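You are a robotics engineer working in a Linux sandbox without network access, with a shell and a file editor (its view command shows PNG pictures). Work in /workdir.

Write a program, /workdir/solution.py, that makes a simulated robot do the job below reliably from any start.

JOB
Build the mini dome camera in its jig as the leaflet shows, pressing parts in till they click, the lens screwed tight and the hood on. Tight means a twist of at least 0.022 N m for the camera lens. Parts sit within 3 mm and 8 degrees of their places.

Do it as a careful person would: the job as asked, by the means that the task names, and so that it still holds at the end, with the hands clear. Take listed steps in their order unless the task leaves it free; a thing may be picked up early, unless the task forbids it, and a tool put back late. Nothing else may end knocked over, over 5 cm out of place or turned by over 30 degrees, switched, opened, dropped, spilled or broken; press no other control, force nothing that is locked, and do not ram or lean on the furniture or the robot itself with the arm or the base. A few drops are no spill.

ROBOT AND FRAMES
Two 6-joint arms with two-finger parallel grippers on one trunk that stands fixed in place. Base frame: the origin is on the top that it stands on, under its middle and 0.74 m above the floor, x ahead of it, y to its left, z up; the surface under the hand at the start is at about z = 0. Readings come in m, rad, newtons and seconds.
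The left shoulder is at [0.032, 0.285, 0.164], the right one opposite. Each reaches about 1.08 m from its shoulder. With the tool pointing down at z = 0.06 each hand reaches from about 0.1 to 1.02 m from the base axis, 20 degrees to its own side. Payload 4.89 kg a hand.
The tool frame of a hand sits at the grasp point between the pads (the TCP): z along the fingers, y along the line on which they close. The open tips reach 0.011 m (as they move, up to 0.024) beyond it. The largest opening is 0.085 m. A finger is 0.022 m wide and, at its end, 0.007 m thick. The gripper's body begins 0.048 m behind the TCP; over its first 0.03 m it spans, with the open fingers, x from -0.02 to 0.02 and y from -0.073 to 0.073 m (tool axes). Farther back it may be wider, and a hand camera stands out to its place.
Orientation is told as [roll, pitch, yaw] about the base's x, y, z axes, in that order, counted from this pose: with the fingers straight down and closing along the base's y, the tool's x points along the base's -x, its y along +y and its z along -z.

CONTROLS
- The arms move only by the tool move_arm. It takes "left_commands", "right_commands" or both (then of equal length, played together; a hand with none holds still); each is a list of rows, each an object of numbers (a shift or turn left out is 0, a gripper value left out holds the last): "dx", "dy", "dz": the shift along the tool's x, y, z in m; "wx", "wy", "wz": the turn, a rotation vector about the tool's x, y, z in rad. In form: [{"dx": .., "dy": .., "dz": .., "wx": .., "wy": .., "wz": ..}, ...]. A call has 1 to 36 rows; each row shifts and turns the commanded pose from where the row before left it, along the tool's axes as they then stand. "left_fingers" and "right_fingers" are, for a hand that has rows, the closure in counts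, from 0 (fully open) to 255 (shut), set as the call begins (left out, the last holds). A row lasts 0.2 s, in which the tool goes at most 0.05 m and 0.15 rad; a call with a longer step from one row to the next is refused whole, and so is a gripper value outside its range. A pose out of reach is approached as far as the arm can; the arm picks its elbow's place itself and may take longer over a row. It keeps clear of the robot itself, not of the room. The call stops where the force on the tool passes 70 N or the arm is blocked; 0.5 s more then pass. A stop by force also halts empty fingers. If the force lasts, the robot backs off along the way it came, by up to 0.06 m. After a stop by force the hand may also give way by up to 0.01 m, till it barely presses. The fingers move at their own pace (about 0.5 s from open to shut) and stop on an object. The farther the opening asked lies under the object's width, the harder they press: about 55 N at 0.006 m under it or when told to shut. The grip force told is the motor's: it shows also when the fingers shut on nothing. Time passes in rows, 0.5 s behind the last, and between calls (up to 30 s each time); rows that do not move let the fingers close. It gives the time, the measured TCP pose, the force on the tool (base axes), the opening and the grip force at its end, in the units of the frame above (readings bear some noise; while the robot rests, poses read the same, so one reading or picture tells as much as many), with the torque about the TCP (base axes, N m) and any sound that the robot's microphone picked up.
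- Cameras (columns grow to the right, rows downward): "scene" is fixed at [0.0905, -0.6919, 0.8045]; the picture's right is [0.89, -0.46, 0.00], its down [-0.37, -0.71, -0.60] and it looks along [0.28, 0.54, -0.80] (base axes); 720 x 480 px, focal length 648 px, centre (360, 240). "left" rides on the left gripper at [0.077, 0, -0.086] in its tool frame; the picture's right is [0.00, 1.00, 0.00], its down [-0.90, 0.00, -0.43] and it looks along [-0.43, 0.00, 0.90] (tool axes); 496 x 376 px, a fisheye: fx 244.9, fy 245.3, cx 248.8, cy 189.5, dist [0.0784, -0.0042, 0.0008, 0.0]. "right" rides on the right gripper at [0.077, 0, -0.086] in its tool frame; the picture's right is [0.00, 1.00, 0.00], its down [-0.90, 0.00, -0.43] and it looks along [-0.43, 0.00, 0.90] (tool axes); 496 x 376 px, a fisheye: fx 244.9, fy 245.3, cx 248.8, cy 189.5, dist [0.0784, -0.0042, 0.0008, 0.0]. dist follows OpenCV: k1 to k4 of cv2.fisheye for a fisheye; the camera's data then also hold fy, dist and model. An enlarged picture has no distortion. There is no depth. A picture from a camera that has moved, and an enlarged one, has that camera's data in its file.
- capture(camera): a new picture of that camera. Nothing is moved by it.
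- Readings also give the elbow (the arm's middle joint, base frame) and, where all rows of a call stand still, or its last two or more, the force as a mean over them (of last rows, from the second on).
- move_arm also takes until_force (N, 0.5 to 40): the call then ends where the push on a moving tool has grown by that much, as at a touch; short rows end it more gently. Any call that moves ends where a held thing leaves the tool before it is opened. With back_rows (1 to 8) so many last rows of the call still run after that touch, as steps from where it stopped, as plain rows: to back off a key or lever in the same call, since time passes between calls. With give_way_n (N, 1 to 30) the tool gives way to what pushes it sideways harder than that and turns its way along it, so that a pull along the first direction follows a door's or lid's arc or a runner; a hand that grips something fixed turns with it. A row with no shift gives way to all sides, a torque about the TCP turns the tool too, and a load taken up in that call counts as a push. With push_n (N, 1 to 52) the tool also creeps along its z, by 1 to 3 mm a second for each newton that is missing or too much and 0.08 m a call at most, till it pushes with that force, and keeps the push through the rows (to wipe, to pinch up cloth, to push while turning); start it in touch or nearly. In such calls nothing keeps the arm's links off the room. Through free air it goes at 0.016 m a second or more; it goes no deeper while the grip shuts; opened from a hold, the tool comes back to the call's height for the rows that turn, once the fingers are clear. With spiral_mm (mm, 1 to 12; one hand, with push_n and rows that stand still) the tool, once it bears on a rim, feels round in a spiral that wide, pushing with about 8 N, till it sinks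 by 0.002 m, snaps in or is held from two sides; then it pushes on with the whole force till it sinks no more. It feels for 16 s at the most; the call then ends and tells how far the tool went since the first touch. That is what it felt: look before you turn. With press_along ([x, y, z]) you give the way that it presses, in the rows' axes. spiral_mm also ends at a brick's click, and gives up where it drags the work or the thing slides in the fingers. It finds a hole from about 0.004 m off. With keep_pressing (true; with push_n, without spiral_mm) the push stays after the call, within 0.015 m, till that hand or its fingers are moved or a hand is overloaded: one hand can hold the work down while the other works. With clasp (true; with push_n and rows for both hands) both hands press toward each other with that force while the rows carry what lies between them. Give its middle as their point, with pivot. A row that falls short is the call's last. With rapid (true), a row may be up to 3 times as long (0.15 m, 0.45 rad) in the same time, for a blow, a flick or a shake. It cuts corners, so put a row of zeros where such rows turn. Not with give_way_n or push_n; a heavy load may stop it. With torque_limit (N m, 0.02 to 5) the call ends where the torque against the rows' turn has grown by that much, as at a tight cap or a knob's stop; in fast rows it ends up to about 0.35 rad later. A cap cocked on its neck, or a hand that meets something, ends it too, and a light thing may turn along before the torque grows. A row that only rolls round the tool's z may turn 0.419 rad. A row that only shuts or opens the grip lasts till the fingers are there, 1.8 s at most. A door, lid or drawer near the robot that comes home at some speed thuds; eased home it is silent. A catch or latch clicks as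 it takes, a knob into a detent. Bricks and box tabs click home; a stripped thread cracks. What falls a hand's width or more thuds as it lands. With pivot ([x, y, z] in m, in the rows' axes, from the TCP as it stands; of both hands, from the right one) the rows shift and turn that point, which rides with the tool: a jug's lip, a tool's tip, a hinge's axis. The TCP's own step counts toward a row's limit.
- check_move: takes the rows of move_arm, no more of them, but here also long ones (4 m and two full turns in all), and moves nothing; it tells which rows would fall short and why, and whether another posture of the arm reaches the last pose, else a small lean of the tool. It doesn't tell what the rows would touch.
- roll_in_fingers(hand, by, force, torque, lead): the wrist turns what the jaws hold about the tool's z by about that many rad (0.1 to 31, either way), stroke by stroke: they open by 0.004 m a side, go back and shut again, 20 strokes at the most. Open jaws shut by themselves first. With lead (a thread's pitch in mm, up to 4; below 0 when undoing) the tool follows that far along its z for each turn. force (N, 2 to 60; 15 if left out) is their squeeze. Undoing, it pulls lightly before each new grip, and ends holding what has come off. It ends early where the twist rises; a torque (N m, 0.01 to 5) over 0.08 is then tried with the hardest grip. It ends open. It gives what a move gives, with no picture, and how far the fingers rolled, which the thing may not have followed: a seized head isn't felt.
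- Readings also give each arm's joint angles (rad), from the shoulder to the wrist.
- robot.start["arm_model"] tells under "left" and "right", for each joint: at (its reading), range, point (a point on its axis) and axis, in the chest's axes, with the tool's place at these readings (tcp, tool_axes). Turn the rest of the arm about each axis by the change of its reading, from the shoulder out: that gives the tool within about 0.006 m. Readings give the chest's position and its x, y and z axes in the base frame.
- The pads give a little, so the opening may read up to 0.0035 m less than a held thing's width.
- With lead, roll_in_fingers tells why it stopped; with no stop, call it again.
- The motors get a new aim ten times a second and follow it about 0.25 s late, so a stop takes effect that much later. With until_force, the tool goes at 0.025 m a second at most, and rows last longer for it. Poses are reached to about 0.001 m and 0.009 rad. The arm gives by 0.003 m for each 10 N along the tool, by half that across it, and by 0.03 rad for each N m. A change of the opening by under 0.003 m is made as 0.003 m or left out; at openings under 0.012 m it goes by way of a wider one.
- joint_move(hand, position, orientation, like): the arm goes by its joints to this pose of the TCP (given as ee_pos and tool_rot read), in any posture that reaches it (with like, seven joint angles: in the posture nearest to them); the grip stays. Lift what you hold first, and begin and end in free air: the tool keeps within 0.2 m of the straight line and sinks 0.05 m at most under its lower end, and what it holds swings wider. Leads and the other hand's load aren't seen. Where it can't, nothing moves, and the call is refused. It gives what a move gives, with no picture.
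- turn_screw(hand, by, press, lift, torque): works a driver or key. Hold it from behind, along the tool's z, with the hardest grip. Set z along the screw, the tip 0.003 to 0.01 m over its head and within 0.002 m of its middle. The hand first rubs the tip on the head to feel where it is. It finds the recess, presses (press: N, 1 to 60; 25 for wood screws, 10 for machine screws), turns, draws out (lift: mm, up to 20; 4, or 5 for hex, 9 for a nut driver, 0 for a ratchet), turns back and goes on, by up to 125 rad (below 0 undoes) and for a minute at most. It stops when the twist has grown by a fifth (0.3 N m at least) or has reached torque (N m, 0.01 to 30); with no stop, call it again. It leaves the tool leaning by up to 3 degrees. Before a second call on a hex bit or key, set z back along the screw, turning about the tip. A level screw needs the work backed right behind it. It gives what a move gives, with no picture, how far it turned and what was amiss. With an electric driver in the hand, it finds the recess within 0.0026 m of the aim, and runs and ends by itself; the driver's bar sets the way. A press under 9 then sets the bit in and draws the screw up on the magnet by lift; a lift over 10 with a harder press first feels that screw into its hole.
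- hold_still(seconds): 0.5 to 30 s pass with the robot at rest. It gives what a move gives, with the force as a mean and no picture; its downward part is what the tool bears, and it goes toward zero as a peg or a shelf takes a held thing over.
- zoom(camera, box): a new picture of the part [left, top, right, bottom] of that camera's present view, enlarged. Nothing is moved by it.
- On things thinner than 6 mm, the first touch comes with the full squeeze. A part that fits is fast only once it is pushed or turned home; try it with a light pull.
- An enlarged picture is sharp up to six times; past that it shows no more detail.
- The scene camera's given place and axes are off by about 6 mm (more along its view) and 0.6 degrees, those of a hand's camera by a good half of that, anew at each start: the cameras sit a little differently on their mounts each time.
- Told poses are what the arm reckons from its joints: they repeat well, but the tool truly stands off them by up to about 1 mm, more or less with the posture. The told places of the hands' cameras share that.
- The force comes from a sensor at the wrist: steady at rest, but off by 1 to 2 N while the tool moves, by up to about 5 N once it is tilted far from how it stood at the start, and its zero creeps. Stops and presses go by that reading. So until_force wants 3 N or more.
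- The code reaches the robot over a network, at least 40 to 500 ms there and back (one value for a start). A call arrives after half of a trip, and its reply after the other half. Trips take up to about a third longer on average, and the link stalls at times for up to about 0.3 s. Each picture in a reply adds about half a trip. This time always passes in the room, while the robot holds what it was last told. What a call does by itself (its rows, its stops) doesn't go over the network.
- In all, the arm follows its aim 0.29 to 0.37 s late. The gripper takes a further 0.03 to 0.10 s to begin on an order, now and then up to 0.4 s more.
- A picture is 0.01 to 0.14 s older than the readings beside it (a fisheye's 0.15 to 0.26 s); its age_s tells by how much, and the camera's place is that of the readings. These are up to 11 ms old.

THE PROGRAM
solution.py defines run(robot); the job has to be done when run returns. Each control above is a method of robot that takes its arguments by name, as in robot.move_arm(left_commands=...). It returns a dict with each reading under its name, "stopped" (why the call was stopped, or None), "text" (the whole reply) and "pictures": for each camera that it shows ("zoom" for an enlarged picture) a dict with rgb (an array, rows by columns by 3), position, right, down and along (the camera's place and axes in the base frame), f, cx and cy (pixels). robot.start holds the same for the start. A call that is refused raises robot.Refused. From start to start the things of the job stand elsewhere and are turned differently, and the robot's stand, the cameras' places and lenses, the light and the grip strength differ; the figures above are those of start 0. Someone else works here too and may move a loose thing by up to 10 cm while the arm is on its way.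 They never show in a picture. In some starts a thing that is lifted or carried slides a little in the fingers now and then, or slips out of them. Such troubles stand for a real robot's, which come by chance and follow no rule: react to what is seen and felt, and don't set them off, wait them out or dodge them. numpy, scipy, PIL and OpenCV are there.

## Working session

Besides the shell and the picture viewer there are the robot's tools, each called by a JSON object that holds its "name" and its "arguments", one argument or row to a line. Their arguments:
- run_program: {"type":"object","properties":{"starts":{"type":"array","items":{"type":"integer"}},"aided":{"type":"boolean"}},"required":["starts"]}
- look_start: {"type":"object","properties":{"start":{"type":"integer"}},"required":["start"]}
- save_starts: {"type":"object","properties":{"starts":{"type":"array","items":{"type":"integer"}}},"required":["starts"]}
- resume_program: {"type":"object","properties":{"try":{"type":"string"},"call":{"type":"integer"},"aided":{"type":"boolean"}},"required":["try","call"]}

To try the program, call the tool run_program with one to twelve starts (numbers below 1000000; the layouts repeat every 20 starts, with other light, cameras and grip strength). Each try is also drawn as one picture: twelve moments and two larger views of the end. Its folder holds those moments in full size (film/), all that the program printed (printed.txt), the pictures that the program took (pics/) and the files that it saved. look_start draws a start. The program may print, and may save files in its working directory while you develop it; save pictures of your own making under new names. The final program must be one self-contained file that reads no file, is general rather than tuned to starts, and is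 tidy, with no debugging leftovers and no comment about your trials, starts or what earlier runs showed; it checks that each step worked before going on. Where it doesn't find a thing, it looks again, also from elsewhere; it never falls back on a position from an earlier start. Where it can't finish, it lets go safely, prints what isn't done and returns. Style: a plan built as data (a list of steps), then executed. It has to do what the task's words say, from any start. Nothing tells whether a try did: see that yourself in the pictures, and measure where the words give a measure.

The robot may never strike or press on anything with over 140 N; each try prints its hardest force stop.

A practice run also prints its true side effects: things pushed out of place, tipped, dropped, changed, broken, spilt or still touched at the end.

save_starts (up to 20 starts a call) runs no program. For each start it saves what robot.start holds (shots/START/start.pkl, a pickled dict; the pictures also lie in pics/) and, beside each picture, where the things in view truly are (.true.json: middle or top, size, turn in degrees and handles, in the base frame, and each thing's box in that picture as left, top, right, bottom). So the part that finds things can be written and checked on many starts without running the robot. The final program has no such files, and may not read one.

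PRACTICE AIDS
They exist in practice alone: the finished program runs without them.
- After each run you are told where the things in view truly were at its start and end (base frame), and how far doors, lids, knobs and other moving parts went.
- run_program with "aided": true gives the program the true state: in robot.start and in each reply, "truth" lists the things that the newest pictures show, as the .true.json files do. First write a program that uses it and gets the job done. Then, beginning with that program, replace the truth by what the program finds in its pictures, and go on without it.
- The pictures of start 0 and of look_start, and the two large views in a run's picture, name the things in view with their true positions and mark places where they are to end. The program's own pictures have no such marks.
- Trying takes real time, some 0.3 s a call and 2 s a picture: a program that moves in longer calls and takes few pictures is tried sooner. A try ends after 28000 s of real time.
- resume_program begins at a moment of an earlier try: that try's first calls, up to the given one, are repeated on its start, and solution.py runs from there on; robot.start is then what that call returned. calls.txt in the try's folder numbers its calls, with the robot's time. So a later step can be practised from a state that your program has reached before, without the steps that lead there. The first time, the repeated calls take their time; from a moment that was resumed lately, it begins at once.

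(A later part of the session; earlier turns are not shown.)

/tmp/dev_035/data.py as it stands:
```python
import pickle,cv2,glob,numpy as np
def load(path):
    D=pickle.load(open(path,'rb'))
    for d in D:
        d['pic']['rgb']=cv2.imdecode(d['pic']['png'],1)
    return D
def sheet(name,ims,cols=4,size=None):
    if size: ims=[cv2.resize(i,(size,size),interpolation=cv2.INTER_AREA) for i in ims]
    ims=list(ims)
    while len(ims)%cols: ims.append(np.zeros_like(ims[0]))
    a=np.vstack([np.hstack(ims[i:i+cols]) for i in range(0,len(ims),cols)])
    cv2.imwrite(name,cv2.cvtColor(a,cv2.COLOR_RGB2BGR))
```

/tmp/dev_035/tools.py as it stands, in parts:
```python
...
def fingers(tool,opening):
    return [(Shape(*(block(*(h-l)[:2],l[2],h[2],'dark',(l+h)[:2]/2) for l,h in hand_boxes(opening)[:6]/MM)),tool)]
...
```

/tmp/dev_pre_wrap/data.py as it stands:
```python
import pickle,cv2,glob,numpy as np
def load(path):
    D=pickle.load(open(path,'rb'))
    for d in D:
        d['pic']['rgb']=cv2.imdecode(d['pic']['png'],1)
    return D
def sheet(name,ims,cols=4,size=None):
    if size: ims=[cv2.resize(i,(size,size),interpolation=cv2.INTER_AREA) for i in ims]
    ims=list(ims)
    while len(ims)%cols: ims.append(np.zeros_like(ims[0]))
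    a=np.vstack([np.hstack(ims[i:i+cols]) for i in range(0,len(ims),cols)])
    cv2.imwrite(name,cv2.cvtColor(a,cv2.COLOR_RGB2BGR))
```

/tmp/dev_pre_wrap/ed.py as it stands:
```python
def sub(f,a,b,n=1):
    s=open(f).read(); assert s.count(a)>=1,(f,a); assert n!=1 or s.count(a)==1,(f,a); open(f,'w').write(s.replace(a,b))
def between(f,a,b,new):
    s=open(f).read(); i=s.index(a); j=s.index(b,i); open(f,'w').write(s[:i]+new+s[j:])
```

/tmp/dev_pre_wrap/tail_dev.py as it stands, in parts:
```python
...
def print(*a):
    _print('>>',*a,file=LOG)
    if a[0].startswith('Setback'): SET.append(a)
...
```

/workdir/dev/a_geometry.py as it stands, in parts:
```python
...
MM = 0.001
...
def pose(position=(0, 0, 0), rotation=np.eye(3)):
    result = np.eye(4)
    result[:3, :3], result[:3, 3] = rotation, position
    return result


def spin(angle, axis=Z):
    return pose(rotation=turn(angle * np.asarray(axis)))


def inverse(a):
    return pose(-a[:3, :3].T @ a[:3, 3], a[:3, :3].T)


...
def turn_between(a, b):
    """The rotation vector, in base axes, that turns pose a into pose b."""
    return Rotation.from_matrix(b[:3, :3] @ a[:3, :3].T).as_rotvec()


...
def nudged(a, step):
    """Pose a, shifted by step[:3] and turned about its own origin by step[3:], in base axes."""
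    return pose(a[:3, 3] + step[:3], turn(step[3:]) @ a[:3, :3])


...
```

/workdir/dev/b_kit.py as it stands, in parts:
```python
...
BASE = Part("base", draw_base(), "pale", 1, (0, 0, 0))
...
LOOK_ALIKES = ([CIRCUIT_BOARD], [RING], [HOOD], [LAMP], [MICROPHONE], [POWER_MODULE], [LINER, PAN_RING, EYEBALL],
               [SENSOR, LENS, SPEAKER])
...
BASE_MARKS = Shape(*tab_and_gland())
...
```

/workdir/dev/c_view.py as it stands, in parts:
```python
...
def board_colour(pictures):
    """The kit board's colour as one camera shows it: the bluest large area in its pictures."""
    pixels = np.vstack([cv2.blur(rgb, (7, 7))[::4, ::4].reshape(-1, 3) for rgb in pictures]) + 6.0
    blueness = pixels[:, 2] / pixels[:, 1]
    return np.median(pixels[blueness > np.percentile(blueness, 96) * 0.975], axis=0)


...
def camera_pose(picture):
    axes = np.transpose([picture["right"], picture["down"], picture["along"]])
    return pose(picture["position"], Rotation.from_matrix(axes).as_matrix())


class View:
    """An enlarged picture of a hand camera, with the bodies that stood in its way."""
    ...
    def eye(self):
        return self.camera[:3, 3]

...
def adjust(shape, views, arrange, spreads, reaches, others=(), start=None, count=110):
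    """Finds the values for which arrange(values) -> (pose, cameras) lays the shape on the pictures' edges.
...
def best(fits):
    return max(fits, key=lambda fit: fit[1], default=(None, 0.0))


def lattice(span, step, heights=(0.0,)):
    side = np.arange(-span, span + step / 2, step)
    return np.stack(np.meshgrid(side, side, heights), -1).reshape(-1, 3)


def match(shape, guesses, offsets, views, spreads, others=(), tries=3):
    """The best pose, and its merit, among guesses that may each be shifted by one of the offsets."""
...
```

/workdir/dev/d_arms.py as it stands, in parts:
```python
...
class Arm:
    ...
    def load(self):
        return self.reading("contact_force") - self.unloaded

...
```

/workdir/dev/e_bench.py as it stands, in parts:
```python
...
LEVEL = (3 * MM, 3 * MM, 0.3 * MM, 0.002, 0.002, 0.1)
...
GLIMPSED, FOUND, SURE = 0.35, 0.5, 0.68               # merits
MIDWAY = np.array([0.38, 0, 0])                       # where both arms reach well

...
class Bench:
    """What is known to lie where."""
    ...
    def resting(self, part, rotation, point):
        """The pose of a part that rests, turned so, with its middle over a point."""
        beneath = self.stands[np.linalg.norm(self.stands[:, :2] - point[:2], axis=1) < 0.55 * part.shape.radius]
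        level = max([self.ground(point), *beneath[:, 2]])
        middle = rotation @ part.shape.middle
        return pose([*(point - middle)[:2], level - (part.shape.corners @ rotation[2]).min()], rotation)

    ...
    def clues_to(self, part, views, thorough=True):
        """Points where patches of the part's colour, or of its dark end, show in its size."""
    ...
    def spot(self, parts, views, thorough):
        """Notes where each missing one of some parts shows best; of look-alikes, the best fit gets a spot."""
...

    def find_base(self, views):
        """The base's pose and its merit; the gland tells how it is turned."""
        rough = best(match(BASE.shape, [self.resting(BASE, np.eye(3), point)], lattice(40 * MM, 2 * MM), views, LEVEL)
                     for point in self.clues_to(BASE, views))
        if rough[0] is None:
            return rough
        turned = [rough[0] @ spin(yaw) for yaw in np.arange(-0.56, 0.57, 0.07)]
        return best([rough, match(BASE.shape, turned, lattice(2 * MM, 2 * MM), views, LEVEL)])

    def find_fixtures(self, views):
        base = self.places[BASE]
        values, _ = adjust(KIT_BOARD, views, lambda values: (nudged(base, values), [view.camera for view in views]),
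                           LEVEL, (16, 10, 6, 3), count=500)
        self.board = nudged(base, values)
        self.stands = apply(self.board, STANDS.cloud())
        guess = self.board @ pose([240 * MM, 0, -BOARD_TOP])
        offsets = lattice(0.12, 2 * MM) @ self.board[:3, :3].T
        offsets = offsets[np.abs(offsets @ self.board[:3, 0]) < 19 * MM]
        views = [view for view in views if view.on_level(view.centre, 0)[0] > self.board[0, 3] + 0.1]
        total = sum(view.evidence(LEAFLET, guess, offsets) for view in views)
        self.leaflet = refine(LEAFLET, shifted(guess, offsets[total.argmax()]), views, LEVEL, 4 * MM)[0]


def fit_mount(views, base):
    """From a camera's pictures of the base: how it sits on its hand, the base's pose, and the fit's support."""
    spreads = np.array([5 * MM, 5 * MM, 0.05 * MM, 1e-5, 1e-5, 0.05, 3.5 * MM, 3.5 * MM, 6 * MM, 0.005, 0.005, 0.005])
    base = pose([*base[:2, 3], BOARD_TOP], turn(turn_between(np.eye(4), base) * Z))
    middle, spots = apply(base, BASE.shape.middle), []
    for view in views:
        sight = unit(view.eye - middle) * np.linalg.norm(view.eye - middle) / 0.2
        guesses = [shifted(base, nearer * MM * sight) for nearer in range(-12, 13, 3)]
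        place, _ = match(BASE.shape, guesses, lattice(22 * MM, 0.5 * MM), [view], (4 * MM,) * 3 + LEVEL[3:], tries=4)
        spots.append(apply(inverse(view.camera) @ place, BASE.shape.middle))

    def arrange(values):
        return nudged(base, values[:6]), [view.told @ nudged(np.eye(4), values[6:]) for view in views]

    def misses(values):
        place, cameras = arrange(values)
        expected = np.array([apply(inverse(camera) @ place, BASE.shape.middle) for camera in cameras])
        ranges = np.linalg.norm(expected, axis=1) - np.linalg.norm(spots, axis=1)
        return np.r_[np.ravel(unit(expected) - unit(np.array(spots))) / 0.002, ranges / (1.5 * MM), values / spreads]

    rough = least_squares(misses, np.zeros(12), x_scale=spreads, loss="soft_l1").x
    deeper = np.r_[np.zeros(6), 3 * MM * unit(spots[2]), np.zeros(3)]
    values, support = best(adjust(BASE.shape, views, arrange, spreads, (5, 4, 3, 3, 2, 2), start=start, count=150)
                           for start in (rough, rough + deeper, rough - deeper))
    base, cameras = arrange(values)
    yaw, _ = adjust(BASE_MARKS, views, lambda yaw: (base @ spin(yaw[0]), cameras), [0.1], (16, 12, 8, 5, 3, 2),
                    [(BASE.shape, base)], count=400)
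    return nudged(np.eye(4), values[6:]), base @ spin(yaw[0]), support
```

```bash
cd /workdir; cat dev/d_arms.py; cat dev/tools.py; cat dev/seq.py dev/pv.py
```

```text
# ---------------------------------------------------------------- the arms

ROW = ("dx", "dy", "dz", "wx", "wy", "wz")
STILL = {"dz": 0.0}
WRIST = -0.24 * Z     # in the tool's frame
ELBOW_ROOM = 0.26     # how far a wrist has to keep from the axis of either shoulder
WIDE_OPEN = 85 * MM
LIGHT, FIRM = 3.3 * MM, 7 * MM           # grips, by how far the fingers aim under a part's width
GIVE = MM * np.array([0.1, 0.1, 0.28])   # of an arm, for each newton across and along the tool


def tool_down(position, yaw=0.0):
    return pose(position, turn(yaw * Z) @ np.diag([-1.0, 1.0, -1.0]))


def tip_length(opening):
    """How far the fingertips reach beyond the tool's origin at an opening."""
    return MM * np.interp(opening / MM, [0, 8, 18, 35, 52, 68, 85], [24, 24.4, 24.2, 23.3, 20.6, 16.8, 11.1])


@cache
def hand_boxes(opening):
    """The gripper as boxes (low corner, high corner) in the tool's frame."""
    side, tip = opening / 2 / MM, tip_length(opening) / MM
    finger = [((-11, side, tip - 6), (11, side + 7, tip)), ((-11, side, tip - 42), (11, side + 13, tip - 6)),
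              ((-14, side + 2, tip - 62), (14, side + 31, tip - 40))]
    mirrored = [((low[0], -high[1], low[2]), (high[0], -low[1], high[2])) for low, high in finger]
    knuckles = 63 + 0.28 * side
    body = [((-20, -knuckles, -95), (20, knuckles, -46)), ((-40, -42, -310), (40, 42, -85)),
            ((-55, -30, -122), (-30, 30, -83)), ((38, -20, -135), (100, 20, -80))]
    return MM * np.array(finger + mirrored + body)


@cache
def hand_points(opening):
    """Points on the gripper's boxes, closest together on the fingertips."""
    clouds = []
    for number, (low, high) in enumerate(hand_boxes(opening)):
        spacing = 2.5 * MM if number in (0, 3) else 8 * MM if number < 6 else 25 * MM
        lines = [np.linspace(start, end, int((end - start) / spacing) + 2) for start, end in zip(low, high)]
        grid = np.stack(np.meshgrid(*lines), -1).reshape(-1, 3)
        clouds.append(grid[(np.isclose(grid, low) | np.isclose(grid, high)).sum(1) > 1])
    return np.vstack(clouds)


class Arm:
    """One arm: its kinematics, its readings and its straight moves."""

    def __init__(self, robot, readings, side):
        self.robot, self.readings, self.side = robot, readings, side
        self.sign = 1 if side == "left" else -1
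        model, real = readings["arm_model"][side], [0, 1, 3, 4, 5, 6]
        chest = pose(readings["chest position"], np.transpose(readings["chest axes"]))
        self.zero, self.limits = np.array(model["at"])[real], np.array(model["range"])[real]
        self.points = apply(chest, model["point"])[real]
        self.axes = unit(np.array(model["axis"])[real]) @ chest[:3, :3].T
        self.rest = chest @ pose(model["tcp"], Rotation.from_matrix(np.transpose(model["tool_axes"])).as_matrix())
        self.lens = readings["pictures"][side]
        self.camera_on_tool = inverse(self.tool) @ camera_pose(self.lens)
        self.shoulders = self.points[0] * np.array([[1, 1, 0], [1, -1, 0]])
        self.mount, self.board_colour = np.eye(4), None
        self.blocked = []                          # tool poses that it didn't get to
        self.unloaded = np.zeros(3)                # what the wrist's force reads in free air
        self.part = self.grip = self.hold = None   # what the hand holds, how, and its pose in the tool's frame

    def reading(self, name):
        return np.array(self.readings[f"{self.side}_{name}"])

    @property
    def tool(self):
        lean = Rotation.from_euler("xyz", self.reading("tool_rot")).as_matrix()
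        return pose(self.reading("ee_pos"), lean @ tool_down((0, 0, 0))[:3, :3])

    @property
    def opening(self):
        return float(self.reading("grip_width"))

    @property
    def gripping(self):
        return self.opening > 1.5 * MM and self.reading("gripper_force") > 5

    @property
    def load(self):
        return self.reading("contact_force") - self.unloaded

    @property
    def twist(self):
        return self.reading("ft_torque")[2]

    @property
    def fingers(self):
        boxes = hand_boxes(self.opening)[:6] / MM
        solids = [block(*(high - low)[:2], low[2], high[2], "dark", (low + high)[:2] / 2) for low, high in boxes]
        return Shape(*solids), self.tool

    def forward(self, joints):
        """The tool's pose, and each joint's axis and a point on it."""
        chain, axes, points = np.eye(4), [], []
        for axis, point, rotation in zip(self.axes, self.points, turn((joints - self.zero)[:, None] * self.axes)):
            axes.append(chain[:3, :3] @ axis)
            points.append(apply(chain, point))
            chain = chain @ pose(point - rotation @ point, rotation)
        return chain @ self.rest, np.array(axes), np.array(points)

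    def outward(self, tool):
        """The shift that brings the wrist far enough from the shoulders."""
        spans = apply(tool, WRIST) * [1, 1, 0] - self.shoulders
        return (unit(spans) * np.maximum(0, ELBOW_ROOM - np.linalg.norm(spans, axis=1))[:, None]).sum(0)

    def solve(self, goal, margin=0.12):
        """The joint angles that put the tool at the goal, or None where they would be near a limit."""
        joints = self.zero.copy()
        for weight in [0] * 3 + [1] * 14:
            tool, axes, points = self.forward(joints)
            swing = Rotation.from_matrix(shortest_turn(tool[:3, 2], goal[:3, 2])).as_rotvec()
            miss = np.r_[goal[:3, 3] - tool[:3, 3], weight * swing]
            if weight and np.linalg.norm(miss) < 1e-3:
                roll = turn_between(tool, goal) @ axes[5]
                joints[5] = (joints[5] + roll + np.pi) % (2 * np.pi) - np.pi
                within = np.abs(joints - self.limits.mean(1)) < np.ptp(self.limits, axis=1) / 2 - margin
                return joints if within.all() else None
            slopes = np.vstack([np.cross(axes, tool[:3, 3] - points).T, axes.T])
            step = np.linalg.solve(slopes.T @ slopes + 1e-5 * np.eye(6), slopes.T @ miss)
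            joints += step / max(1.0, np.abs(step).max() / 0.6)
        return None

    def way(self, goals, stride=0.035):
        """Poses that lead straight from goal to goal, rolling the way round that the wrist allows."""
        way, wrist = [self.tool], self.reading("joint angles")[-1]
        sense = np.sign(self.axes[5] @ self.rest[:3, 2])
        for goal in goals:
            here = way[-1]
            swing = Rotation.from_matrix(shortest_turn(here[:3, 2], goal[:3, 2])).as_rotvec()
            roll = turn_between(pose(rotation=turn(swing) @ here[:3, :3]), goal) @ goal[:3, 2]
            joints = self.solve(goal, margin=0)
            if joints is not None:
                roll += 2 * np.pi * round((sense * (joints[5] - wrist) - roll) / (2 * np.pi))
                wrist = joints[5]
            count = int(np.ceil(max(distance(here, goal) / stride, np.hypot(np.linalg.norm(swing), roll) / 0.14)))
            way += [nudged(here, share * np.r_[goal[:3, 3] - here[:3, 3], swing]) @ spin(share * roll)
                    for share in np.linspace(0, 1, count + 1)[1:]]
        return way

    def call(self, control, **arguments):
        reply = getattr(self.robot, control)(**arguments)
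        self.readings.update((name, value) for name, value in reply.items() if name.startswith(("left_", "right_")))
        for line in reply["text"].splitlines():
            if line.startswith("heard"):
                self.readings["clicks"] += line.count("snap") - line.count("pop")
        return reply

    def play(self, rows, opening=None, **options):
        if opening is not None:
            options[f"{self.side}_fingers"] = int(np.clip(round(255 * (1 - opening / WIDE_OPEN)), 0, 255))
        for first in range(0, len(rows), 36):
            reply = self.call("move_arm", **{f"{self.side}_commands": rows[first:first + 36]}, **options)
            if reply["stopped"]:
                break
        return reply

    def follow(self, way, **options):
        """Goes along the poses; tells whether the tool got to the last."""
        steps = [inverse(before) @ after for before, after in zip(way, way[1:])]
        rows = [dict(zip(ROW, np.r_[step[:3, 3], turn_between(np.eye(4), step)].tolist())) for step in steps]
        reply = self.play(rows + [STILL] * 2, **options)
        return (not reply["stopped"] and distance(self.tool, way[-1]) < 8 * MM
                and np.linalg.norm(turn_between(self.tool, way[-1])) < 0.05)

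    def move(self, *goals, stride=0.035, **options):
        return self.follow(self.way(goals, stride), **options)

    def feel_to(self, goal, force=6):
        """Goes gently toward the goal; tells whether it got there without meeting anything."""
        return self.move(goal, stride=0.004, until_force=force)

    def settle(self, goal):
        """Sways about a goal in free air, less and less, so that no joint sticks short of it."""
        aim = goal
        for _ in range(3):
            sways = [shifted(aim, np.full(3, sway * MM)) for sway in (1.3, -1.1, 0.9, -0.7, 0.5, -0.3, 0)]
            self.move(*sways, until_force=8)
            miss = np.r_[goal[:3, 3] - self.tool[:3, 3], turn_between(self.tool, goal)]
            if np.linalg.norm(miss * [1, 1, 0.5, 0.04, 0.04, 0.04]) < 0.4 * MM:
                break
            aim = nudged(self.tool, 0.8 * miss)
        self.unloaded = self.reading("contact_force")

    def set_opening(self, opening):
        self.play([STILL] * 3, max(0.0, opening))

    def grip_lightly(self, width):
        """Closes the fingers on something of this width, bit by bit, till they press on it."""
        for bits in (1, 2, 3):
            self.set_opening(width - bits * LIGHT)
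            if self.reading("gripper_force") > 10:
                break

    def bear(self, force, roll=0.0):
        """Makes the tool bear down with about this force and not sideways; it may roll clockwise meanwhile."""
        self.move(nudged(self.tool, np.r_[GIVE * (self.load - force * Z), -roll * Z]))

    def feel_round(self):
        """Feels in a spiral for a hole below."""
        self.play([STILL] * 5, push_n=10, spiral_mm=3, press_along=(-self.tool[2, :3]).tolist())

    def twists_at_rest(self, count):
        return [self.call("hold_still", seconds=0.5)[f"{self.side}_ft_torque"][2] for _ in range(count)]

    def look(self, point, radius):
        """An enlarged picture of what lies within the radius of a point."""
        ray = apply(inverse(self.tool @ self.camera_on_tool @ self.mount), point)
        off_axis = angle_between(ray, Z)
        bent = off_axis * (1 + sum(k * off_axis ** (2 * n + 2) for n, k in enumerate(self.lens["dist"])))
        middle = np.array([self.lens["cx"], self.lens["cy"]]) + self.lens["f"] * bent * unit(ray[:2])
        size = np.array(self.lens["rgb"].shape[1::-1])
        half = int(np.clip(self.lens["f"] * radius / np.linalg.norm(ray), 42, size[1] / 2 - 1))
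        middle = np.clip(middle, half, size - half).astype(int)
        reply = self.call("zoom", camera=self.side, box=np.r_[middle - half, middle + half].tolist())
        return View(reply["pictures"]["zoom"], self.mount, [self.fingers], self.board_colour)
import sys,json,glob,pickle,time
for _f in sorted(glob.glob('/workdir/dev/[a-h]_*.py')):
    exec(compile(open(_f).read(),_f,'exec'))
from data import *
def overlay(view,bodies,scale=1,gamma=0.7,count=260,crop=None):
    im=(255*(view.rgb/255.)**gamma).astype(np.uint8)
    im=cv2.resize(im,None,fx=scale,fy=scale,interpolation=cv2.INTER_CUBIC)
    allp=[]
    for k,(s,p) in enumerate(bodies):
        pts,pix,nr=view.edges_of(s,p,count,[b for j,b in enumerate(bodies) if j!=k]); allp.append(pix)
        for q in pix: cv2.circle(im,tuple(int(round((a*scale-0.5)*16)) for a in q),10,[(0,255,0),(255,0,255),(255,255,0),(0,255,255)][k%4],-1,cv2.LINE_AA,4)
    if crop and len(allp[0]):
        lo,hi=allp[0].min(0),allp[0].max(0); c=(lo+hi)/2*scale; h=int(max(hi-lo)*scale*crop/2)+6
        im=cv2.getRectSubPix(im,(2*h,2*h),tuple(map(float,c)))
    return im[::-1,::-1]
NAME={BASE:'mini dome base',RING:'sealing ring',CIRCUIT_BOARD:'round circuit board',MICROPHONE:'microphone',SPEAKER:'speaker',POWER_MODULE:'power module',PAN_RING:'pan ring',EYEBALL:'camera eyeball',SENSOR:'image sensor',LAMP:'infrared lamp ring',LENS:'camera lens',LINER:'dome liner',HOOD:'mini dome hood'}
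def fingers(tool,opening):
    return [(Shape(*(block(*(h-l)[:2],l[2],h[2],'dark',(l+h)[:2]/2) for l,h in hand_boxes(opening)[:6]/MM)),tool)]
def prep(s):
    MO=pickle.load(open('/workdir/dev/mounts008.pkl','rb'))
    D=load(f'/workdir/runs/008_start{s}/data.pkl')
    ref={h:board_colour([d['pic']['rgb'] for d in D if d['hand']==h and d['tag']=='survey']) for h in('left','right')}
    for d in D: d['v']=View(d['pic'],MO[s][d['hand']],fingers(d['tool'],d['opening']),ref[d['hand']])
    return D
def run_pics(run):
    d=glob.glob(f'/workdir/runs/{run}*')[0]; out=[]
    for f in sorted(glob.glob(d+'/pics/*_zoom.png')):
        j=json.load(open(f[:-3]+'json')); j['rgb']=cv2.imread(f)[...,::-1]; out.append(j)
    return out
ALL=list(NAME); BY={p.name:p for p in ALL}
def load_views(run):
    d=glob.glob(f'/workdir/runs/{run}*')[0]; out={}
    for fn in sorted(glob.glob(d+'/views*.pkl')):
        f=open(fn,'rb')
        while True:
            try: e=pickle.load(f)
            except Exception: break
            out[e['n']]=e
    return out
def view_of(e,colour=None):
    t=e['told']; pic=dict(right=t[:3,0],down=t[:3,1],along=t[:3,2],position=t[:3,3],f=e['f'],cx=e['c'][0],cy=e['c'][1],rgb=cv2.imdecode(e['png'],1))
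    return View(pic,e['mount'],fingers(e['tool'],e['opening']),e['colour'] if colour is None else colour)
def bench_of(run,e):
    d=glob.glob(f'/workdir/runs/{run}*')[0]; ck=pickle.load(open(sorted(glob.glob(d+'/ck_*.pkl'))[0],'rb'))
    b=Bench(); b.board,b.leaflet,b.stands=ck['fix']; b.places={BY[k]:v for k,v in e['places'].items()}; b.fitted=[BY[k] for k in e['fitted']]; return b
def off(a,b):
    return (np.round((b-a)[:3,3]*1000,1).tolist(),np.degrees(turn_between(a,b)).round(1).tolist())
import sys,glob,re
run=glob.glob(f'/workdir/runs/*{sys.argv[1]}*')[0]; lo,hi=int(sys.argv[2]),int(sys.argv[3])
out=[];n=0
for l in open(run+'/calls.txt'):
    k,t,_,name=l.split()[:4]
    if not lo<=int(k)<=hi: continue
    if name=='zoom': out.append(f'[{n}m] Z{k}@{float(t):.0f}'); n=0
    else: n+=1
print(' '.join(out))
# pv.py size run:call,call ... -> /tmp/o.png (pictures of a final-build run, by call number)
import sys,glob,cv2,numpy as np
S=int(sys.argv[1]); rows=[]
for a in sys.argv[2:]:
    r,cs=a.split(':'); run=glob.glob(f'/workdir/runs/*{r}*')[0]
    zs=[int(l.split()[0]) for l in open(run+'/calls.txt') if l.split()[3]=='zoom']
    fs=sorted(glob.glob(run+'/pics/*zoom*.png'))
    row=[]
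    for c in cs.split(','):
        im=cv2.resize(cv2.imread(fs[zs.index(int(c))]),(S,S),interpolation=cv2.INTER_AREA)[::-1,::-1].copy()
        cv2.putText(im,r[-3:]+' '+c,(3,14),0,.5,(0,255,255),1); row.append(im)
    rows.append(np.hstack(row))
w=max(r.shape[1] for r in rows)
cv2.imwrite('/tmp/o.png',np.vstack([np.pad(r,((0,0),(0,w-r.shape[1]),(0,0))) for r in rows]))
```

```bash
cd /workdir; ls runs/042_start505 | head; cat runs/042_start505/printed.txt | head -30; python3 dev/seq.py 042_start505 0 130 | cut -c1-600; ls runs/042_start505/pics | head -20; head -c 1500 runs/042_start505/calls.txt
```

```text
calls.txt
film
film.png
pics
printed.txt
solution.py
The sealing ring is in.
Setback: the circuit board doesn't lie in its seat.
Setback: the circuit board doesn't lie in its seat.
Setback: the circuit board doesn't lie in its seat.
Setback: the circuit board doesn't lie in its seat.
Setback: the circuit board doesn't lie in its seat.
Setback: the circuit board doesn't lie in its seat.
Setback: the circuit board doesn't lie in its seat.
Setback: the circuit board doesn't lie in its seat.
Not done: circuit board, microphone, speaker, power module, pan ring, eyeball, image sensor, lamp ring, lens, liner, hood
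[2m] Z3@7 [0m] Z4@7 [1m] Z6@11 [0m] Z7@11 [2m] Z10@19 [0m] Z11@19 [1m] Z13@23 [0m] Z14@23 [1m] Z16@26 [0m] Z17@27 [1m] Z19@31 [1m] Z21@36 [1m] Z23@42 [1m] Z25@47 [2m] Z28@59 [1m] Z30@64 [1m] Z32@69 [1m] Z34@74 [1m] Z36@95 [1m] Z38@100 [1m] Z40@104 [6m] Z47@122 [0m] Z48@123 [7m] Z56@137 [1m] Z58@141 [1m] Z60@147 [1m] Z62@152 [1m] Z64@156 [7m] Z72@176 [0m] Z73@176 [12m] Z86@202 [1m] Z88@206 [2m] Z91@217 [1m] Z93@221 [2m] Z96@234 [9m] Z106@258 [0m] Z107@258 [12m] Z120@286 [1m] Z122@290 [2m] Z125@302 [1m] Z127@306 [1m] Z129@311
000_left.json
000_left.png
000_right.json
000_right.png
000_scene.json
000_scene.png
004_zoom.json
004_zoom.png
005_zoom.json
005_zoom.png
007_zoom.json
007_zoom.png
008_zoom.json
008_zoom.png
012_zoom.json
012_zoom.png
013_zoom.json
013_zoom.png
016_zoom.json
016_zoom.png
1 4.0 s move_arm
2 6.7 s move_arm
3 7.0 s zoom
4 7.4 s zoom
5 10.4 s move_arm
6 10.7 s zoom
7 11.1 s zoom
8 14.9 s move_arm
9 18.5 s move_arm
10 18.8 s zoom
11 19.2 s zoom
12 22.4 s move_arm
13 22.7 s zoom
14 23.1 s zoom
15 26.2 s move_arm
16 26.4 s zoom
17 26.8 s zoom
18 31.0 s move_arm
19 31.2 s zoom
20 36.1 s move_arm
21 36.3 s zoom
22 41.2 s move_arm
23 41.5 s zoom
24 46.3 s move_arm
25 46.6 s zoom
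26 53.5 s move_arm
27 58.6 s move_arm
28 58.9 s zoom
29 63.7 s move_arm
30 64.0 s zoom
31 68.9 s move_arm
32 69.1 s zoom
33 74.0 s move_arm
34 74.2 s zoom
35 94.6 s move_arm
36 94.9 s zoom
37 99.8 s move_arm
38 100.1 s zoom
39 103.5 s move_arm
40 103.8 s zoom
41 109.1 s move_arm
42 111.8 s move_arm
43 113.8 s move_arm
44 115.7 s move_arm
45 118.2 s move_arm
46 122.3 s move_arm
47 122.5 s zoom
48 123.1 s zoom
49 124.8 s move_arm
50 126.8 s move_arm
51 129.5 s move_arm
52 131.0 s move_arm
53 132.7 s move_arm
54 134.4 s move_arm
55 137.1 s move_arm
56 137.4 s zoom
57 141.1 s move_arm
58 141.4 s zoom
59 146.6 s move_arm
60 146.9 s zoom
61 151.8 s move_arm
62 152.1 s zoom
63 156.0 s move_arm
64 156.2 s zoom
65 161.6 s move_arm
66 164.3 s move_arm
67 166.4 s move_arm
68 168.3 s move_arm
69 170.7 s move_arm
70 172.4 s move_arm
71 175.8 s move_arm
72 176.0 s zoom
73 176.5 s zoom
74 178.3 s move_arm
75 180.4 s move_arm
76 183.1 s move_arm
77 185.9 s move_arm
78 188.6 s move_arm
79 190.6 s move_arm
80 192.1 s move_arm
81 193.6 s move_arm
82 195.1 s move_arm
83 196.8 s move_arm
84 198.6 s
```

```bash
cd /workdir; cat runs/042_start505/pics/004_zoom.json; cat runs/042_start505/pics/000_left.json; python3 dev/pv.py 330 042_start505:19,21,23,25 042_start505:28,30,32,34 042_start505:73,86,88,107
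```

```text
{"position": [0.3439, 0.3606, 0.4464], "right": [0.0005, 1.0, -0.0022], "down": [0.9026, 0.0005, 0.4306], "along": [0.4306, -0.0021, -0.9026], "f": 656.9, "cx": 250.5, "cy": 618.8, "age_s": 0.183}{"position": [0.4607, 0.2874, 0.4037], "right": [0.0006, 1.0, -0.0018], "down": [0.9027, 0.0003, 0.4304], "along": [0.4304, -0.002, -0.9027], "f": 244.9, "cx": 248.8, "cy": 189.5, "fy": 245.3, "dist": [0.0784, -0.0042, 0.0008, 0.0], "model": "fisheye", "age_s": 0.2}
```

View /tmp/o.png

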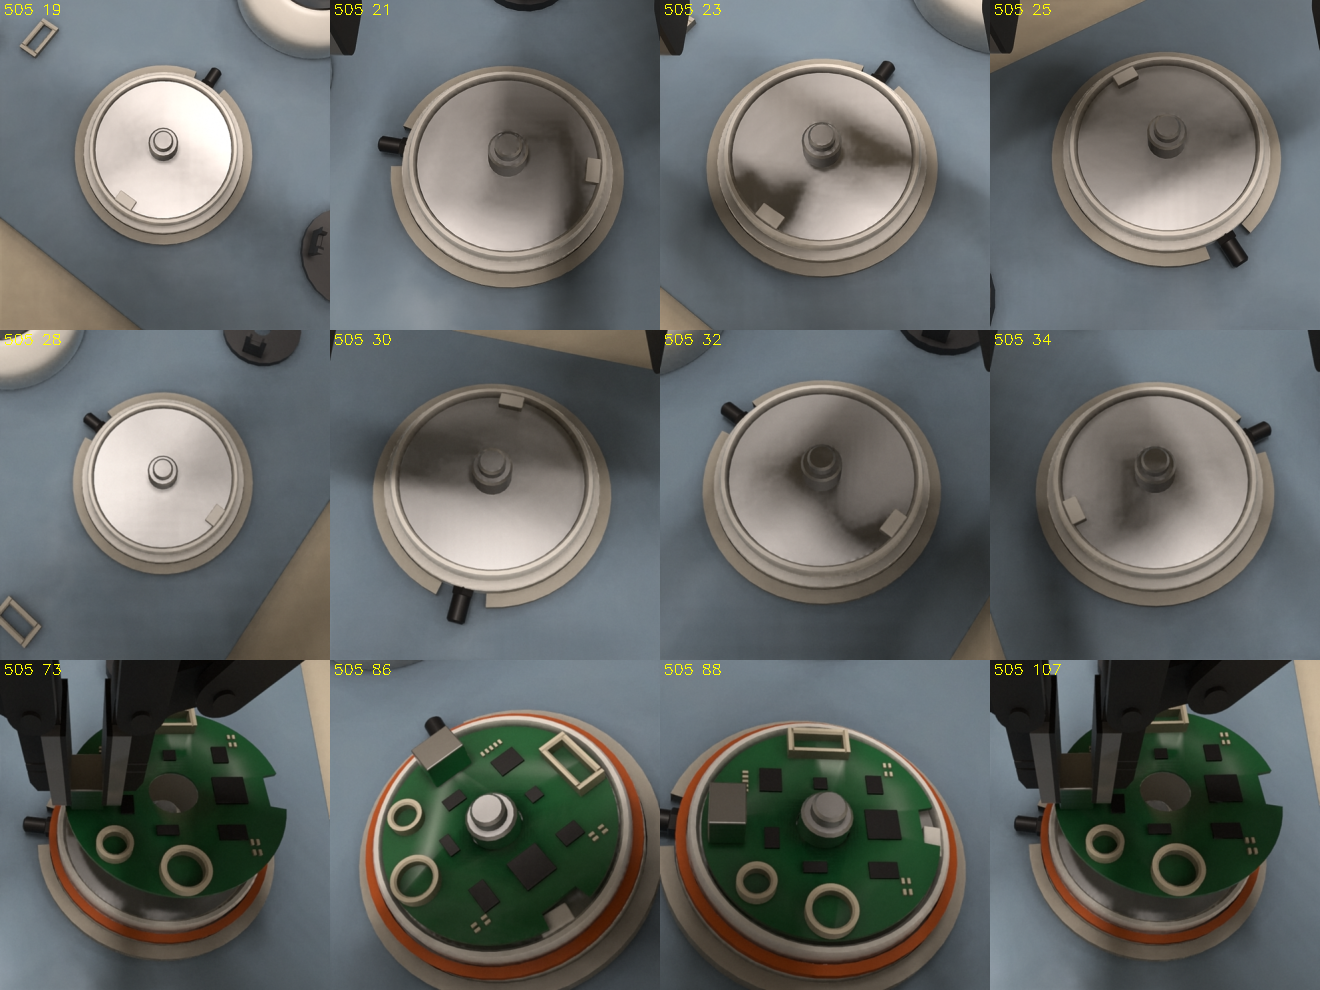

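```bash
cd /workdir/dev; export OMP_NUM_THREADS=1 OPENBLAS_NUM_THREADS=1
cat > fin.py <<'EOF'
# offline replay helpers for final-build runs
from tools import *
def fin_pics(run):
    d=glob.glob(f'/workdir/runs/*{run}*')[0]
    zs=[int(l.split()[0]) for l in open(d+'/calls.txt') if l.split()[3]=='zoom']
    fs=sorted(glob.glob(d+'/pics/*_zoom.png'),key=lambda f:int(f.split('/')[-1].split('_')[0]))
    return dict(zip(zs,fs))
COT=pose([0.077,0,-0.086],Rotation.from_matrix(np.transpose([[0,1,0],[-0.9026,0,-0.4305],[-0.4305,0,0.9026]])).as_matrix())
def fin_view(f,mount=np.eye(4),colour=None,opening=0.085):
    j=json.load(open(f[:-3]+'json')); j['rgb']=cv2.imread(f)[...,::-1]
    tool=camera_pose(j)@inverse(COT)
    v=View(j,mount,fingers(tool,opening),colour); v.tool=tool; return v
def yaw_of(p): return round(float(np.degrees(turn_between(np.eye(4),p)[2])),2)
def fin_setup(run,verbose=True,spot=False):
    P=fin_pics(run); ks=list(P)
    V={'left':[fin_view(P[k]) for k in ks[:4]],'right':[fin_view(P[k]) for k in ks[4:10]]}
    C={h:board_colour([v.rgb for v in V[h]]) for h in V}
    for h in V:
        for v in V[h]: v.board_colour=C[h]
    b=Bench(); ev=V['left']+V['right']
    base,m=b.find_base(ev); log=[f'find {yaw_of(base)} ({m:.2f})']
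    M={}
    for h,kk in (('right',ks[10:14]),('left',ks[14:18])):
        vs=[fin_view(P[k],colour=C[h]) for k in kk]
        M[h],base,s=fit_mount(vs,base); log.append(f'{h} {yaw_of(base)} ({s:.2f})')
        for v in V[h]: v.camera=v.told@M[h]
    b.places[BASE]=base; b.find_fixtures(ev); log.append(f'board {yaw_of(b.board)} {np.round((b.board-base)[:3,3]*1000,1)} leaflet {yaw_of(b.leaflet)}')
    if spot:
        for th in (False,True):
            for parts in LOOK_ALIKES: b.spot(parts,ev,th)
    if verbose: print(run,*log,flush=True)
    return b,P,M,C
if __name__=='__main__':
    for r in sys.argv[1:]: fin_setup(r)
EOF
time python3 fin.py 042_start505 042_start500 042_start508
```

```text
042_start505 find 11.56 (0.74) right 7.3 (0.84) left 7.37 (0.82) board 6.82 [ 1.2 -2.5  0. ] leaflet 6.51
042_start500 find 0.28 (0.85) right 0.45 (0.80) left -0.34 (0.82) board 0.09 [-0.5 -0.4  0. ] leaflet 1.03
042_start508 find 0.25 (0.74) right 0.02 (0.82) left 0.07 (0.78) board -0.07 [ 0.2 -0.5 -0.3] leaflet -0.86
real	0m14.402s
user	0m14.185s
sys	0m0.144s
```

```bash
cd /workdir; df -h . | tail -1; for d in runs/0[23][0-9]_* runs/04*; do n=$(ls $d/pics 2>/dev/null | grep -c zoom.png); echo -n "$(basename $d):$n "; done; cat dev/ed.py; cat dev/build.py
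```

```text
/dev/vda        252G  6.6G   75G   9% /
020_start5:0 021_start5:0 022_start5:0 023_start5:0 024_start5:0 025_start5:0 026_start201:0 026_start203:0 026_start205:0 027_start0:0 028_start200:115 028_start212:51 028_start216:99 028_start221:100 028_start222:99 029_start210:119 029_start211:101 029_start217:58 029_start218:98 029_start232:41 029_start236:121 030_start236:0 031_start204:0 031_start206:0 031_start207:0 031_start208:0 031_start223:0 031_start232:0 032_start204:93 032_start206:108 032_start207:98 032_start208:105 032_start223:121 032_start232:84 033_start245:98 033_start249:103 033_start252:99 033_start253:96 033_start254:98 033_start255:18 033_start257:93 033_start258:108 033_start259:181 034_start255:93 034_start259:96 034_start301:90 034_start302:59 034_start303:151 034_start305:54 034_start309:47 034_start313:85 035_start401:93 035_start402:98 035_start407:112 035_start410:116 035_start412:103 035_start416:107 035_start418:106 035_start419:103 036_start410:0 037_start301:361 037_start302:71 037_start303:160 037_start309:380 037_start313:119 037_start316:150 037_start317:133 038_start302:43 039_start302:27 040_start301:105 040_start306:143 040_start309:290 040_start311:129 040_start315:124 040_start320:120 041_start301:28 042_start500:99 042_start503:101 042_start504:93 042_start505:81 042_start506:101 042_start508:278 042_start509:96 def sub(f,a,b,n=1):
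    s=open(f).read(); assert s.count(a)>=1,(f,a); assert n!=1 or s.count(a)==1,(f,a); open(f,'w').write(s.replace(a,b))
def between(f,a,b,new):
    s=open(f).read(); i=s.index(a); j=s.index(b,i); open(f,'w').write(s[:i]+new+s[j:])
import sys,glob
src=''.join(open(f).read() for f in sorted(glob.glob('/workdir/dev/[a-h]_*.py')))
for t in sys.argv[1:]: src+='\n\n'+open('/workdir/dev/'+t).read()
open('/workdir/solution.py','w').write(src); compile(src,'s','exec'); print(len(src.splitlines()),'lines')
```

```bash
cd /workdir/dev; export OMP_NUM_THREADS=1 OPENBLAS_NUM_THREADS=1
cat > e.py <<'EOF'
from ed import *
between('e_bench.py','    def find_base(self, views):','    def find_fixtures','''    def find_base(self, views):
        """The base's place, not yet its turn, and the fit's merit."""
        return best(match(BASE.shape, [self.resting(BASE, np.eye(3), point)], lattice(40 * MM, 2 * MM), views, LEVEL)
                    for point in self.clues_to(BASE, views))

''')
between('e_bench.py','    base, cameras = arrange(values)\n    yaw, _','    return nudged(np.eye(4), values[6:])','''    base, cameras = arrange(values)
    yaw, marked = best(adjust(BASE_MARKS, views, lambda yaw: (base @ spin(yaw[0]), cameras), [1.0], (14, 9, 5, 3, 2),
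                              [(BASE.shape, base @ spin(start))], np.array([start]), 400) for start in BASE_YAWS)
''')
sub('e_bench.py','base @ spin(yaw[0]), support','base @ spin(yaw[0]), support')
sub('e_bench.py',"MIDWAY = np.array","BASE_YAWS = np.arange(-0.6, 0.61, 0.075)              # how far the base may be turned from a guess\nMIDWAY = np.array")
EOF
python3 e.py
cat > test_yaw.py <<'EOF'
import fin,tools,sys,glob
from fin import *
orig=tools.adjust; rec=[]
def spy(shape,*a,**k):
    r=orig(shape,*a,**k)
    if shape is BASE_MARKS: rec.append((round(float(np.degrees(r[0][0])),1),round(r[1],2)))
    return r
tools.adjust=spy
for r in sys.argv[1:]:
    rec.clear(); t=time.time(); fin_setup(r)
    out=[]
    for part in (rec[:17],rec[17:]):
        y,s=max(part,key=lambda e:e[1]); out.append(f'best {s} n={sum(abs(a-y)<0.7 for a,_ in part)} next {max(b for a,b in part if abs(a-y)>1.5)}')
    print('     ',out,round(time.time()-t,1),flush=True)
EOF
R=$(cd ../runs; ls -d 042_* 035_* 033_* 032_* 029_* 028_* 040_*); set -- $R; n=$#; (python3 test_yaw.py ${@:1:$((n/2))} > /tmp/y1.txt 2>&1 &) ; python3 test_yaw.py ${@:$((n/2+1))} > /tmp/y2.txt 2>&1; sleep 8; cat /tmp/y1.txt /tmp/y2.txt | paste - - | sed 's/  */ /g; s/_start/ /' | cut -c1-190
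```

```text
028 200 find -0.22 (0.83) right -0.19 (0.82) left -0.3 (0.85) board -0.03 [-0. -0.2 0.1] leaflet 0.59	 ['best 0.83 n=3 next 0.37', 'best 0.81 n=3 next 0.37'] 5.0
028 212 find 0.77 (0.78) right 0.12 (0.84) left 0.2 (0.83) board 0.06 [-0. 0.1 0. ] leaflet 0.58	 ['best 0.8 n=3 next 0.37', 'best 0.8 n=3 next 0.34'] 5.1
028 216 find -0.16 (0.57) right -0.04 (0.83) left 0.01 (0.85) board -0.0 [ 0.6 -0.7 -0.6] leaflet 0.06	 ['best 0.77 n=3 next 0.37', 'best 0.84 n=3 next 0.38'] 5.0
028 221 find 0.09 (0.85) right 0.03 (0.84) left 0.12 (0.82) board -0.0 [ 0.1 -0.6 -0.1] leaflet 0.0	 ['best 0.81 n=3 next 0.37', 'best 0.78 n=3 next 0.35'] 4.8
028 222 find 0.15 (0.87) right 0.13 (0.84) left 0.05 (0.82) board -0.03 [-0.6 -0.4 0.1] leaflet 0.03	 ['best 0.81 n=3 next 0.36', 'best 0.81 n=3 next 0.35'] 4.8
029 210 find 0.02 (0.84) right 0.16 (0.81) left -0.21 (0.82) board 0.07 [-0.3 0.2 0.1] leaflet 0.56	 ['best 0.78 n=3 next 0.34', 'best 0.79 n=3 next 0.36'] 4.9
029 211 find 0.78 (0.69) right 0.06 (0.80) left -0.44 (0.72) board 0.07 [ 0. -0.5 0. ] leaflet -0.67	 ['best 0.77 n=3 next 0.35', 'best 0.72 n=3 next 0.29'] 4.8
029 217 find 0.47 (0.87) right 0.35 (0.86) left 0.0 (0.83) board -0.12 [-0.2 -0.5 -0.3] leaflet -0.34	 ['best 0.8 n=3 next 0.37', 'best 0.78 n=3 next 0.33'] 5.0
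029 218 find -0.31 (0.81) right -0.29 (0.81) left -0.09 (0.83) board 0.07 [-0.1 0.4 0.1] leaflet -0.04	 ['best 0.76 n=3 next 0.34', 'best 0.79 n=3 next 0.35'] 5.0
029 232 find 0.78 (0.74) right 0.26 (0.80) left 0.14 (0.84) board 0.03 [-0.2 0.7 0.1] leaflet 0.56	 ['best 0.77 n=3 next 0.35', 'best 0.81 n=3 next 0.35'] 5.0
029 236 find -0.12 (0.65) right -0.12 (0.80) left 0.06 (0.83) board 0.04 [ 0.2 1.2 -0.3] leaflet 0.04	 ['best 0.8 n=3 next 0.35', 'best 0.82 n=3 next 0.38'] 5.1
032 204 find -0.51 (0.85) right -0.42 (0.77) left -0.09 (0.81) board 0.0 [ 0.3 -0.5 -0.2] leaflet -0.33	 ['best 0.79 n=3 next 0.32', 'best 0.79 n=3 next 0.33'] 5.2
032 206 find -1.0 (0.75) right -0.0 (0.84) left 0.1 (0.81) board -0.12 [-0.3 1.5 -0.2] leaflet -0.09	 ['best 0.78 n=3 next 0.36', 'best 0.75 n=3 next 0.33'] 5.2
032 207 find 0.18 (0.84) right 0.02 (0.82) left 0.06 (0.81) board -0.01 [ 0.1 -0.9 -0. ] leaflet -1.2	 ['best 0.83 n=3 next 0.34', 'best 0.79 n=3 next 0.34'] 4.9
032 208 find -0.0 (0.84) right -0.05 (0.85) left -0.2 (0.81) board 0.06 [ 0. -0.4 -0.3] leaflet -0.89	 ['best 0.84 n=3 next 0.37', 'best 0.81 n=3 next 0.39'] 4.8
Traceback (most recent call last):	 File "/workdir/dev/test_yaw.py", line 10, in <module>
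 File "/workdir/dev/fin.py", line 25, in fin_setup	 M[h],base,s=fit_mount(vs,base); log.append(f'{h} {yaw_of(base)} ({s:.2f})')
 ~~~~~~~~~^^^^^^^^^	 File "/workdir/dev/e_bench.py", line 209, in fit_mount
ValueError: matmul: Input operand 1 does not have enough dimensions (has 0, gufunc core with signature (n?,k),(k,m?)->(n?,m?) requires 1)	033 257 find 0.22 (0.86) right 0.18 (0.85) left 0.13
 ['best 0.84 n=3 next 0.38', 'best 0.79 n=3 next 0.34'] 5.0	033 258 find -0.8 (0.74) right -0.32 (0.85) left -0.36 (0.82) board 0.14 [ 0.4 -0. 0. ] leaflet 0.12
 ['best 0.82 n=3 next 0.36', 'best 0.78 n=3 next 0.37'] 4.9	033 259 find -0.12 (0.84) right -0.18 (0.81) left -0.04 (0.83) board 0.13 [ 0.7 -1. -0.3] leaflet 0.0
 ['best 0.8 n=3 next 0.34', 'best 0.78 n=3 next 0.35'] 5.0	035 401 find 0.37 (0.83) right 0.16 (0.83) left -0.11 (0.83) board 0.01 [-0.2 -0.9 -0.1] leaflet 0.08
 ['best 0.8 n=3 next 0.37', 'best 0.8 n=3 next 0.34'] 5.0	035 402 find -0.09 (0.82) right -0.13 (0.84) left 0.17 (0.83) board 0.05 [ 0.5 -0.6 -0.5] leaflet 0.53
 ['best 0.82 n=3 next 0.39', 'best 0.81 n=3 next 0.37'] 5.1	035 407 find -0.19 (0.72) right 0.39 (0.85) left 0.02 (0.85) board -0.01 [-0.2 -0.4 -0. ] leaflet -0.83
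 ['best 0.8 n=3 next 0.39', 'best 0.82 n=3 next 0.37'] 5.1	035 410 find -0.13 (0.76) right -0.04 (0.76) left -0.13 (0.78) board 0.05 [-0.4 0.2 0.1] leaflet 0.51
 ['best 0.73 n=3 next 0.35', 'best 0.76 n=3 next 0.32'] 4.9	035 412 find 0.02 (0.62) right -0.09 (0.80) left 0.04 (0.84) board -0.04 [ 0.2 -1. -0.1] leaflet 0.63
 ['best 0.76 n=3 next 0.31', 'best 0.78 n=3 next 0.35'] 4.8	035 416 find -0.95 (0.67) right 0.25 (0.84) left 0.17 (0.79) board -0.06 [ 0.4 0.2 -0.4] leaflet -0.18
 ['best 0.82 n=3 next 0.37', 'best 0.78 n=3 next 0.33'] 5.3	035 418 find -1.33 (0.70) right -0.06 (0.86) left -0.17 (0.83) board 0.03 [-0.3 -0.9 -0. ] leaflet -0.08
 ['best 0.82 n=3 next 0.37', 'best 0.79 n=3 next 0.38'] 4.9	035 419 find -0.1 (0.74) right -0.15 (0.84) left 0.24 (0.81) board -0.14 [-0.7 0.5 0.1] leaflet -0.17
 ['best 0.79 n=3 next 0.35', 'best 0.78 n=3 next 0.34'] 5.0	040 301 find -0.16 (0.81) right -0.16 (0.85) left 0.05 (0.84) board 0.12 [ 0.3 -1. -0.1] leaflet 0.06
 ['best 0.81 n=3 next 0.38', 'best 0.8 n=3 next 0.36'] 4.8	040 306 find 1.36 (0.68) right 0.32 (0.80) left -0.47 (0.86) board 0.04 [-0.7 -0.3 0. ] leaflet 0.39
 ['best 0.81 n=3 next 0.33', 'best 0.78 n=3 next 0.38'] 5.1	040 309 find 0.1 (0.86) right 0.17 (0.84) left 0.14 (0.79) board -0.12 [-0.1 1.3 -0.3] leaflet 0.32
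 ['best 0.8 n=3 next 0.37', 'best 0.76 n=3 next 0.35'] 5.0	040 311 find -1.05 (0.71) right -0.07 (0.84) left -0.17 (0.81) board -0.01 [-0.8 0.2 -0.1] leaflet -0.66
 ['best 0.79 n=3 next 0.36', 'best 0.74 n=3 next 0.35'] 4.6	040 315 find -0.39 (0.73) right -0.29 (0.87) left 0.32 (0.82) board -0.04 [-0.4 1.9 0.1] leaflet -0.08
 ['best 0.82 n=3 next 0.38', 'best 0.78 n=3 next 0.37'] 4.7	040 320 find 0.48 (0.74) right 0.13 (0.82) left -0.02 (0.84) board 0.0 [-0.5 0.1 0. ] leaflet 0.95
 ['best 0.79 n=3 next 0.34', 'best 0.81 n=3 next 0.36'] 4.7	042 500 find 0.3 (0.78) right 0.4 (0.80) left -0.35 (0.82) board 0.08 [-0.5 -0.4 0. ] leaflet 1.04
 ['best 0.75 n=3 next 0.34', 'best 0.78 n=3 next 0.35'] 4.9	042 503 find 0.07 (0.77) right 0.34 (0.83) left -0.12 (0.84) board 0.01 [-0.1 0.6 0. ] leaflet 0.02
 ['best 0.79 n=3 next 0.38', 'best 0.78 n=3 next 0.37'] 4.7	042 504 find -0.11 (0.85) right -0.15 (0.80) left -0.02 (0.79) board 0.02 [ 0.2 -0.4 -0.3] leaflet 0.13
 ['best 0.78 n=3 next 0.33', 'best 0.8 n=3 next 0.33'] 4.8	042 505 find -0.32 (0.73) right -0.27 (0.85) left -0.12 (0.84) board 0.06 [ 0.2 -0.9 -0.3] leaflet -0.29
 ['best 0.8 n=3 next 0.41', 'best 0.81 n=3 next 0.36'] 4.7	042 506 find -0.96 (0.74) right -0.22 (0.84) left -0.14 (0.84) board -0.09 [-0.1 -0.6 -0.1] leaflet -0.1
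 ['best 0.8 n=3 next 0.35', 'best 0.78 n=3 next 0.37'] 4.8	042 508 find 0.25 (0.74) right 0.01 (0.82) left 0.07 (0.78) board -0.06 [ 0.2 -0.5 -0.3] leaflet -0.86
 ['best 0.79 n=3 next 0.33', 'best 0.78 n=3 next 0.32'] 4.9	042 509 find 0.39 (0.85) right 0.26 (0.81) left -0.31 (0.84) board -0.01 [ 0.3 -0.4 -0.4] leaflet 0.61
 ['best 0.78 n=3 next 0.35', 'best 0.79 n=3 next 0.38'] 4.8	
```

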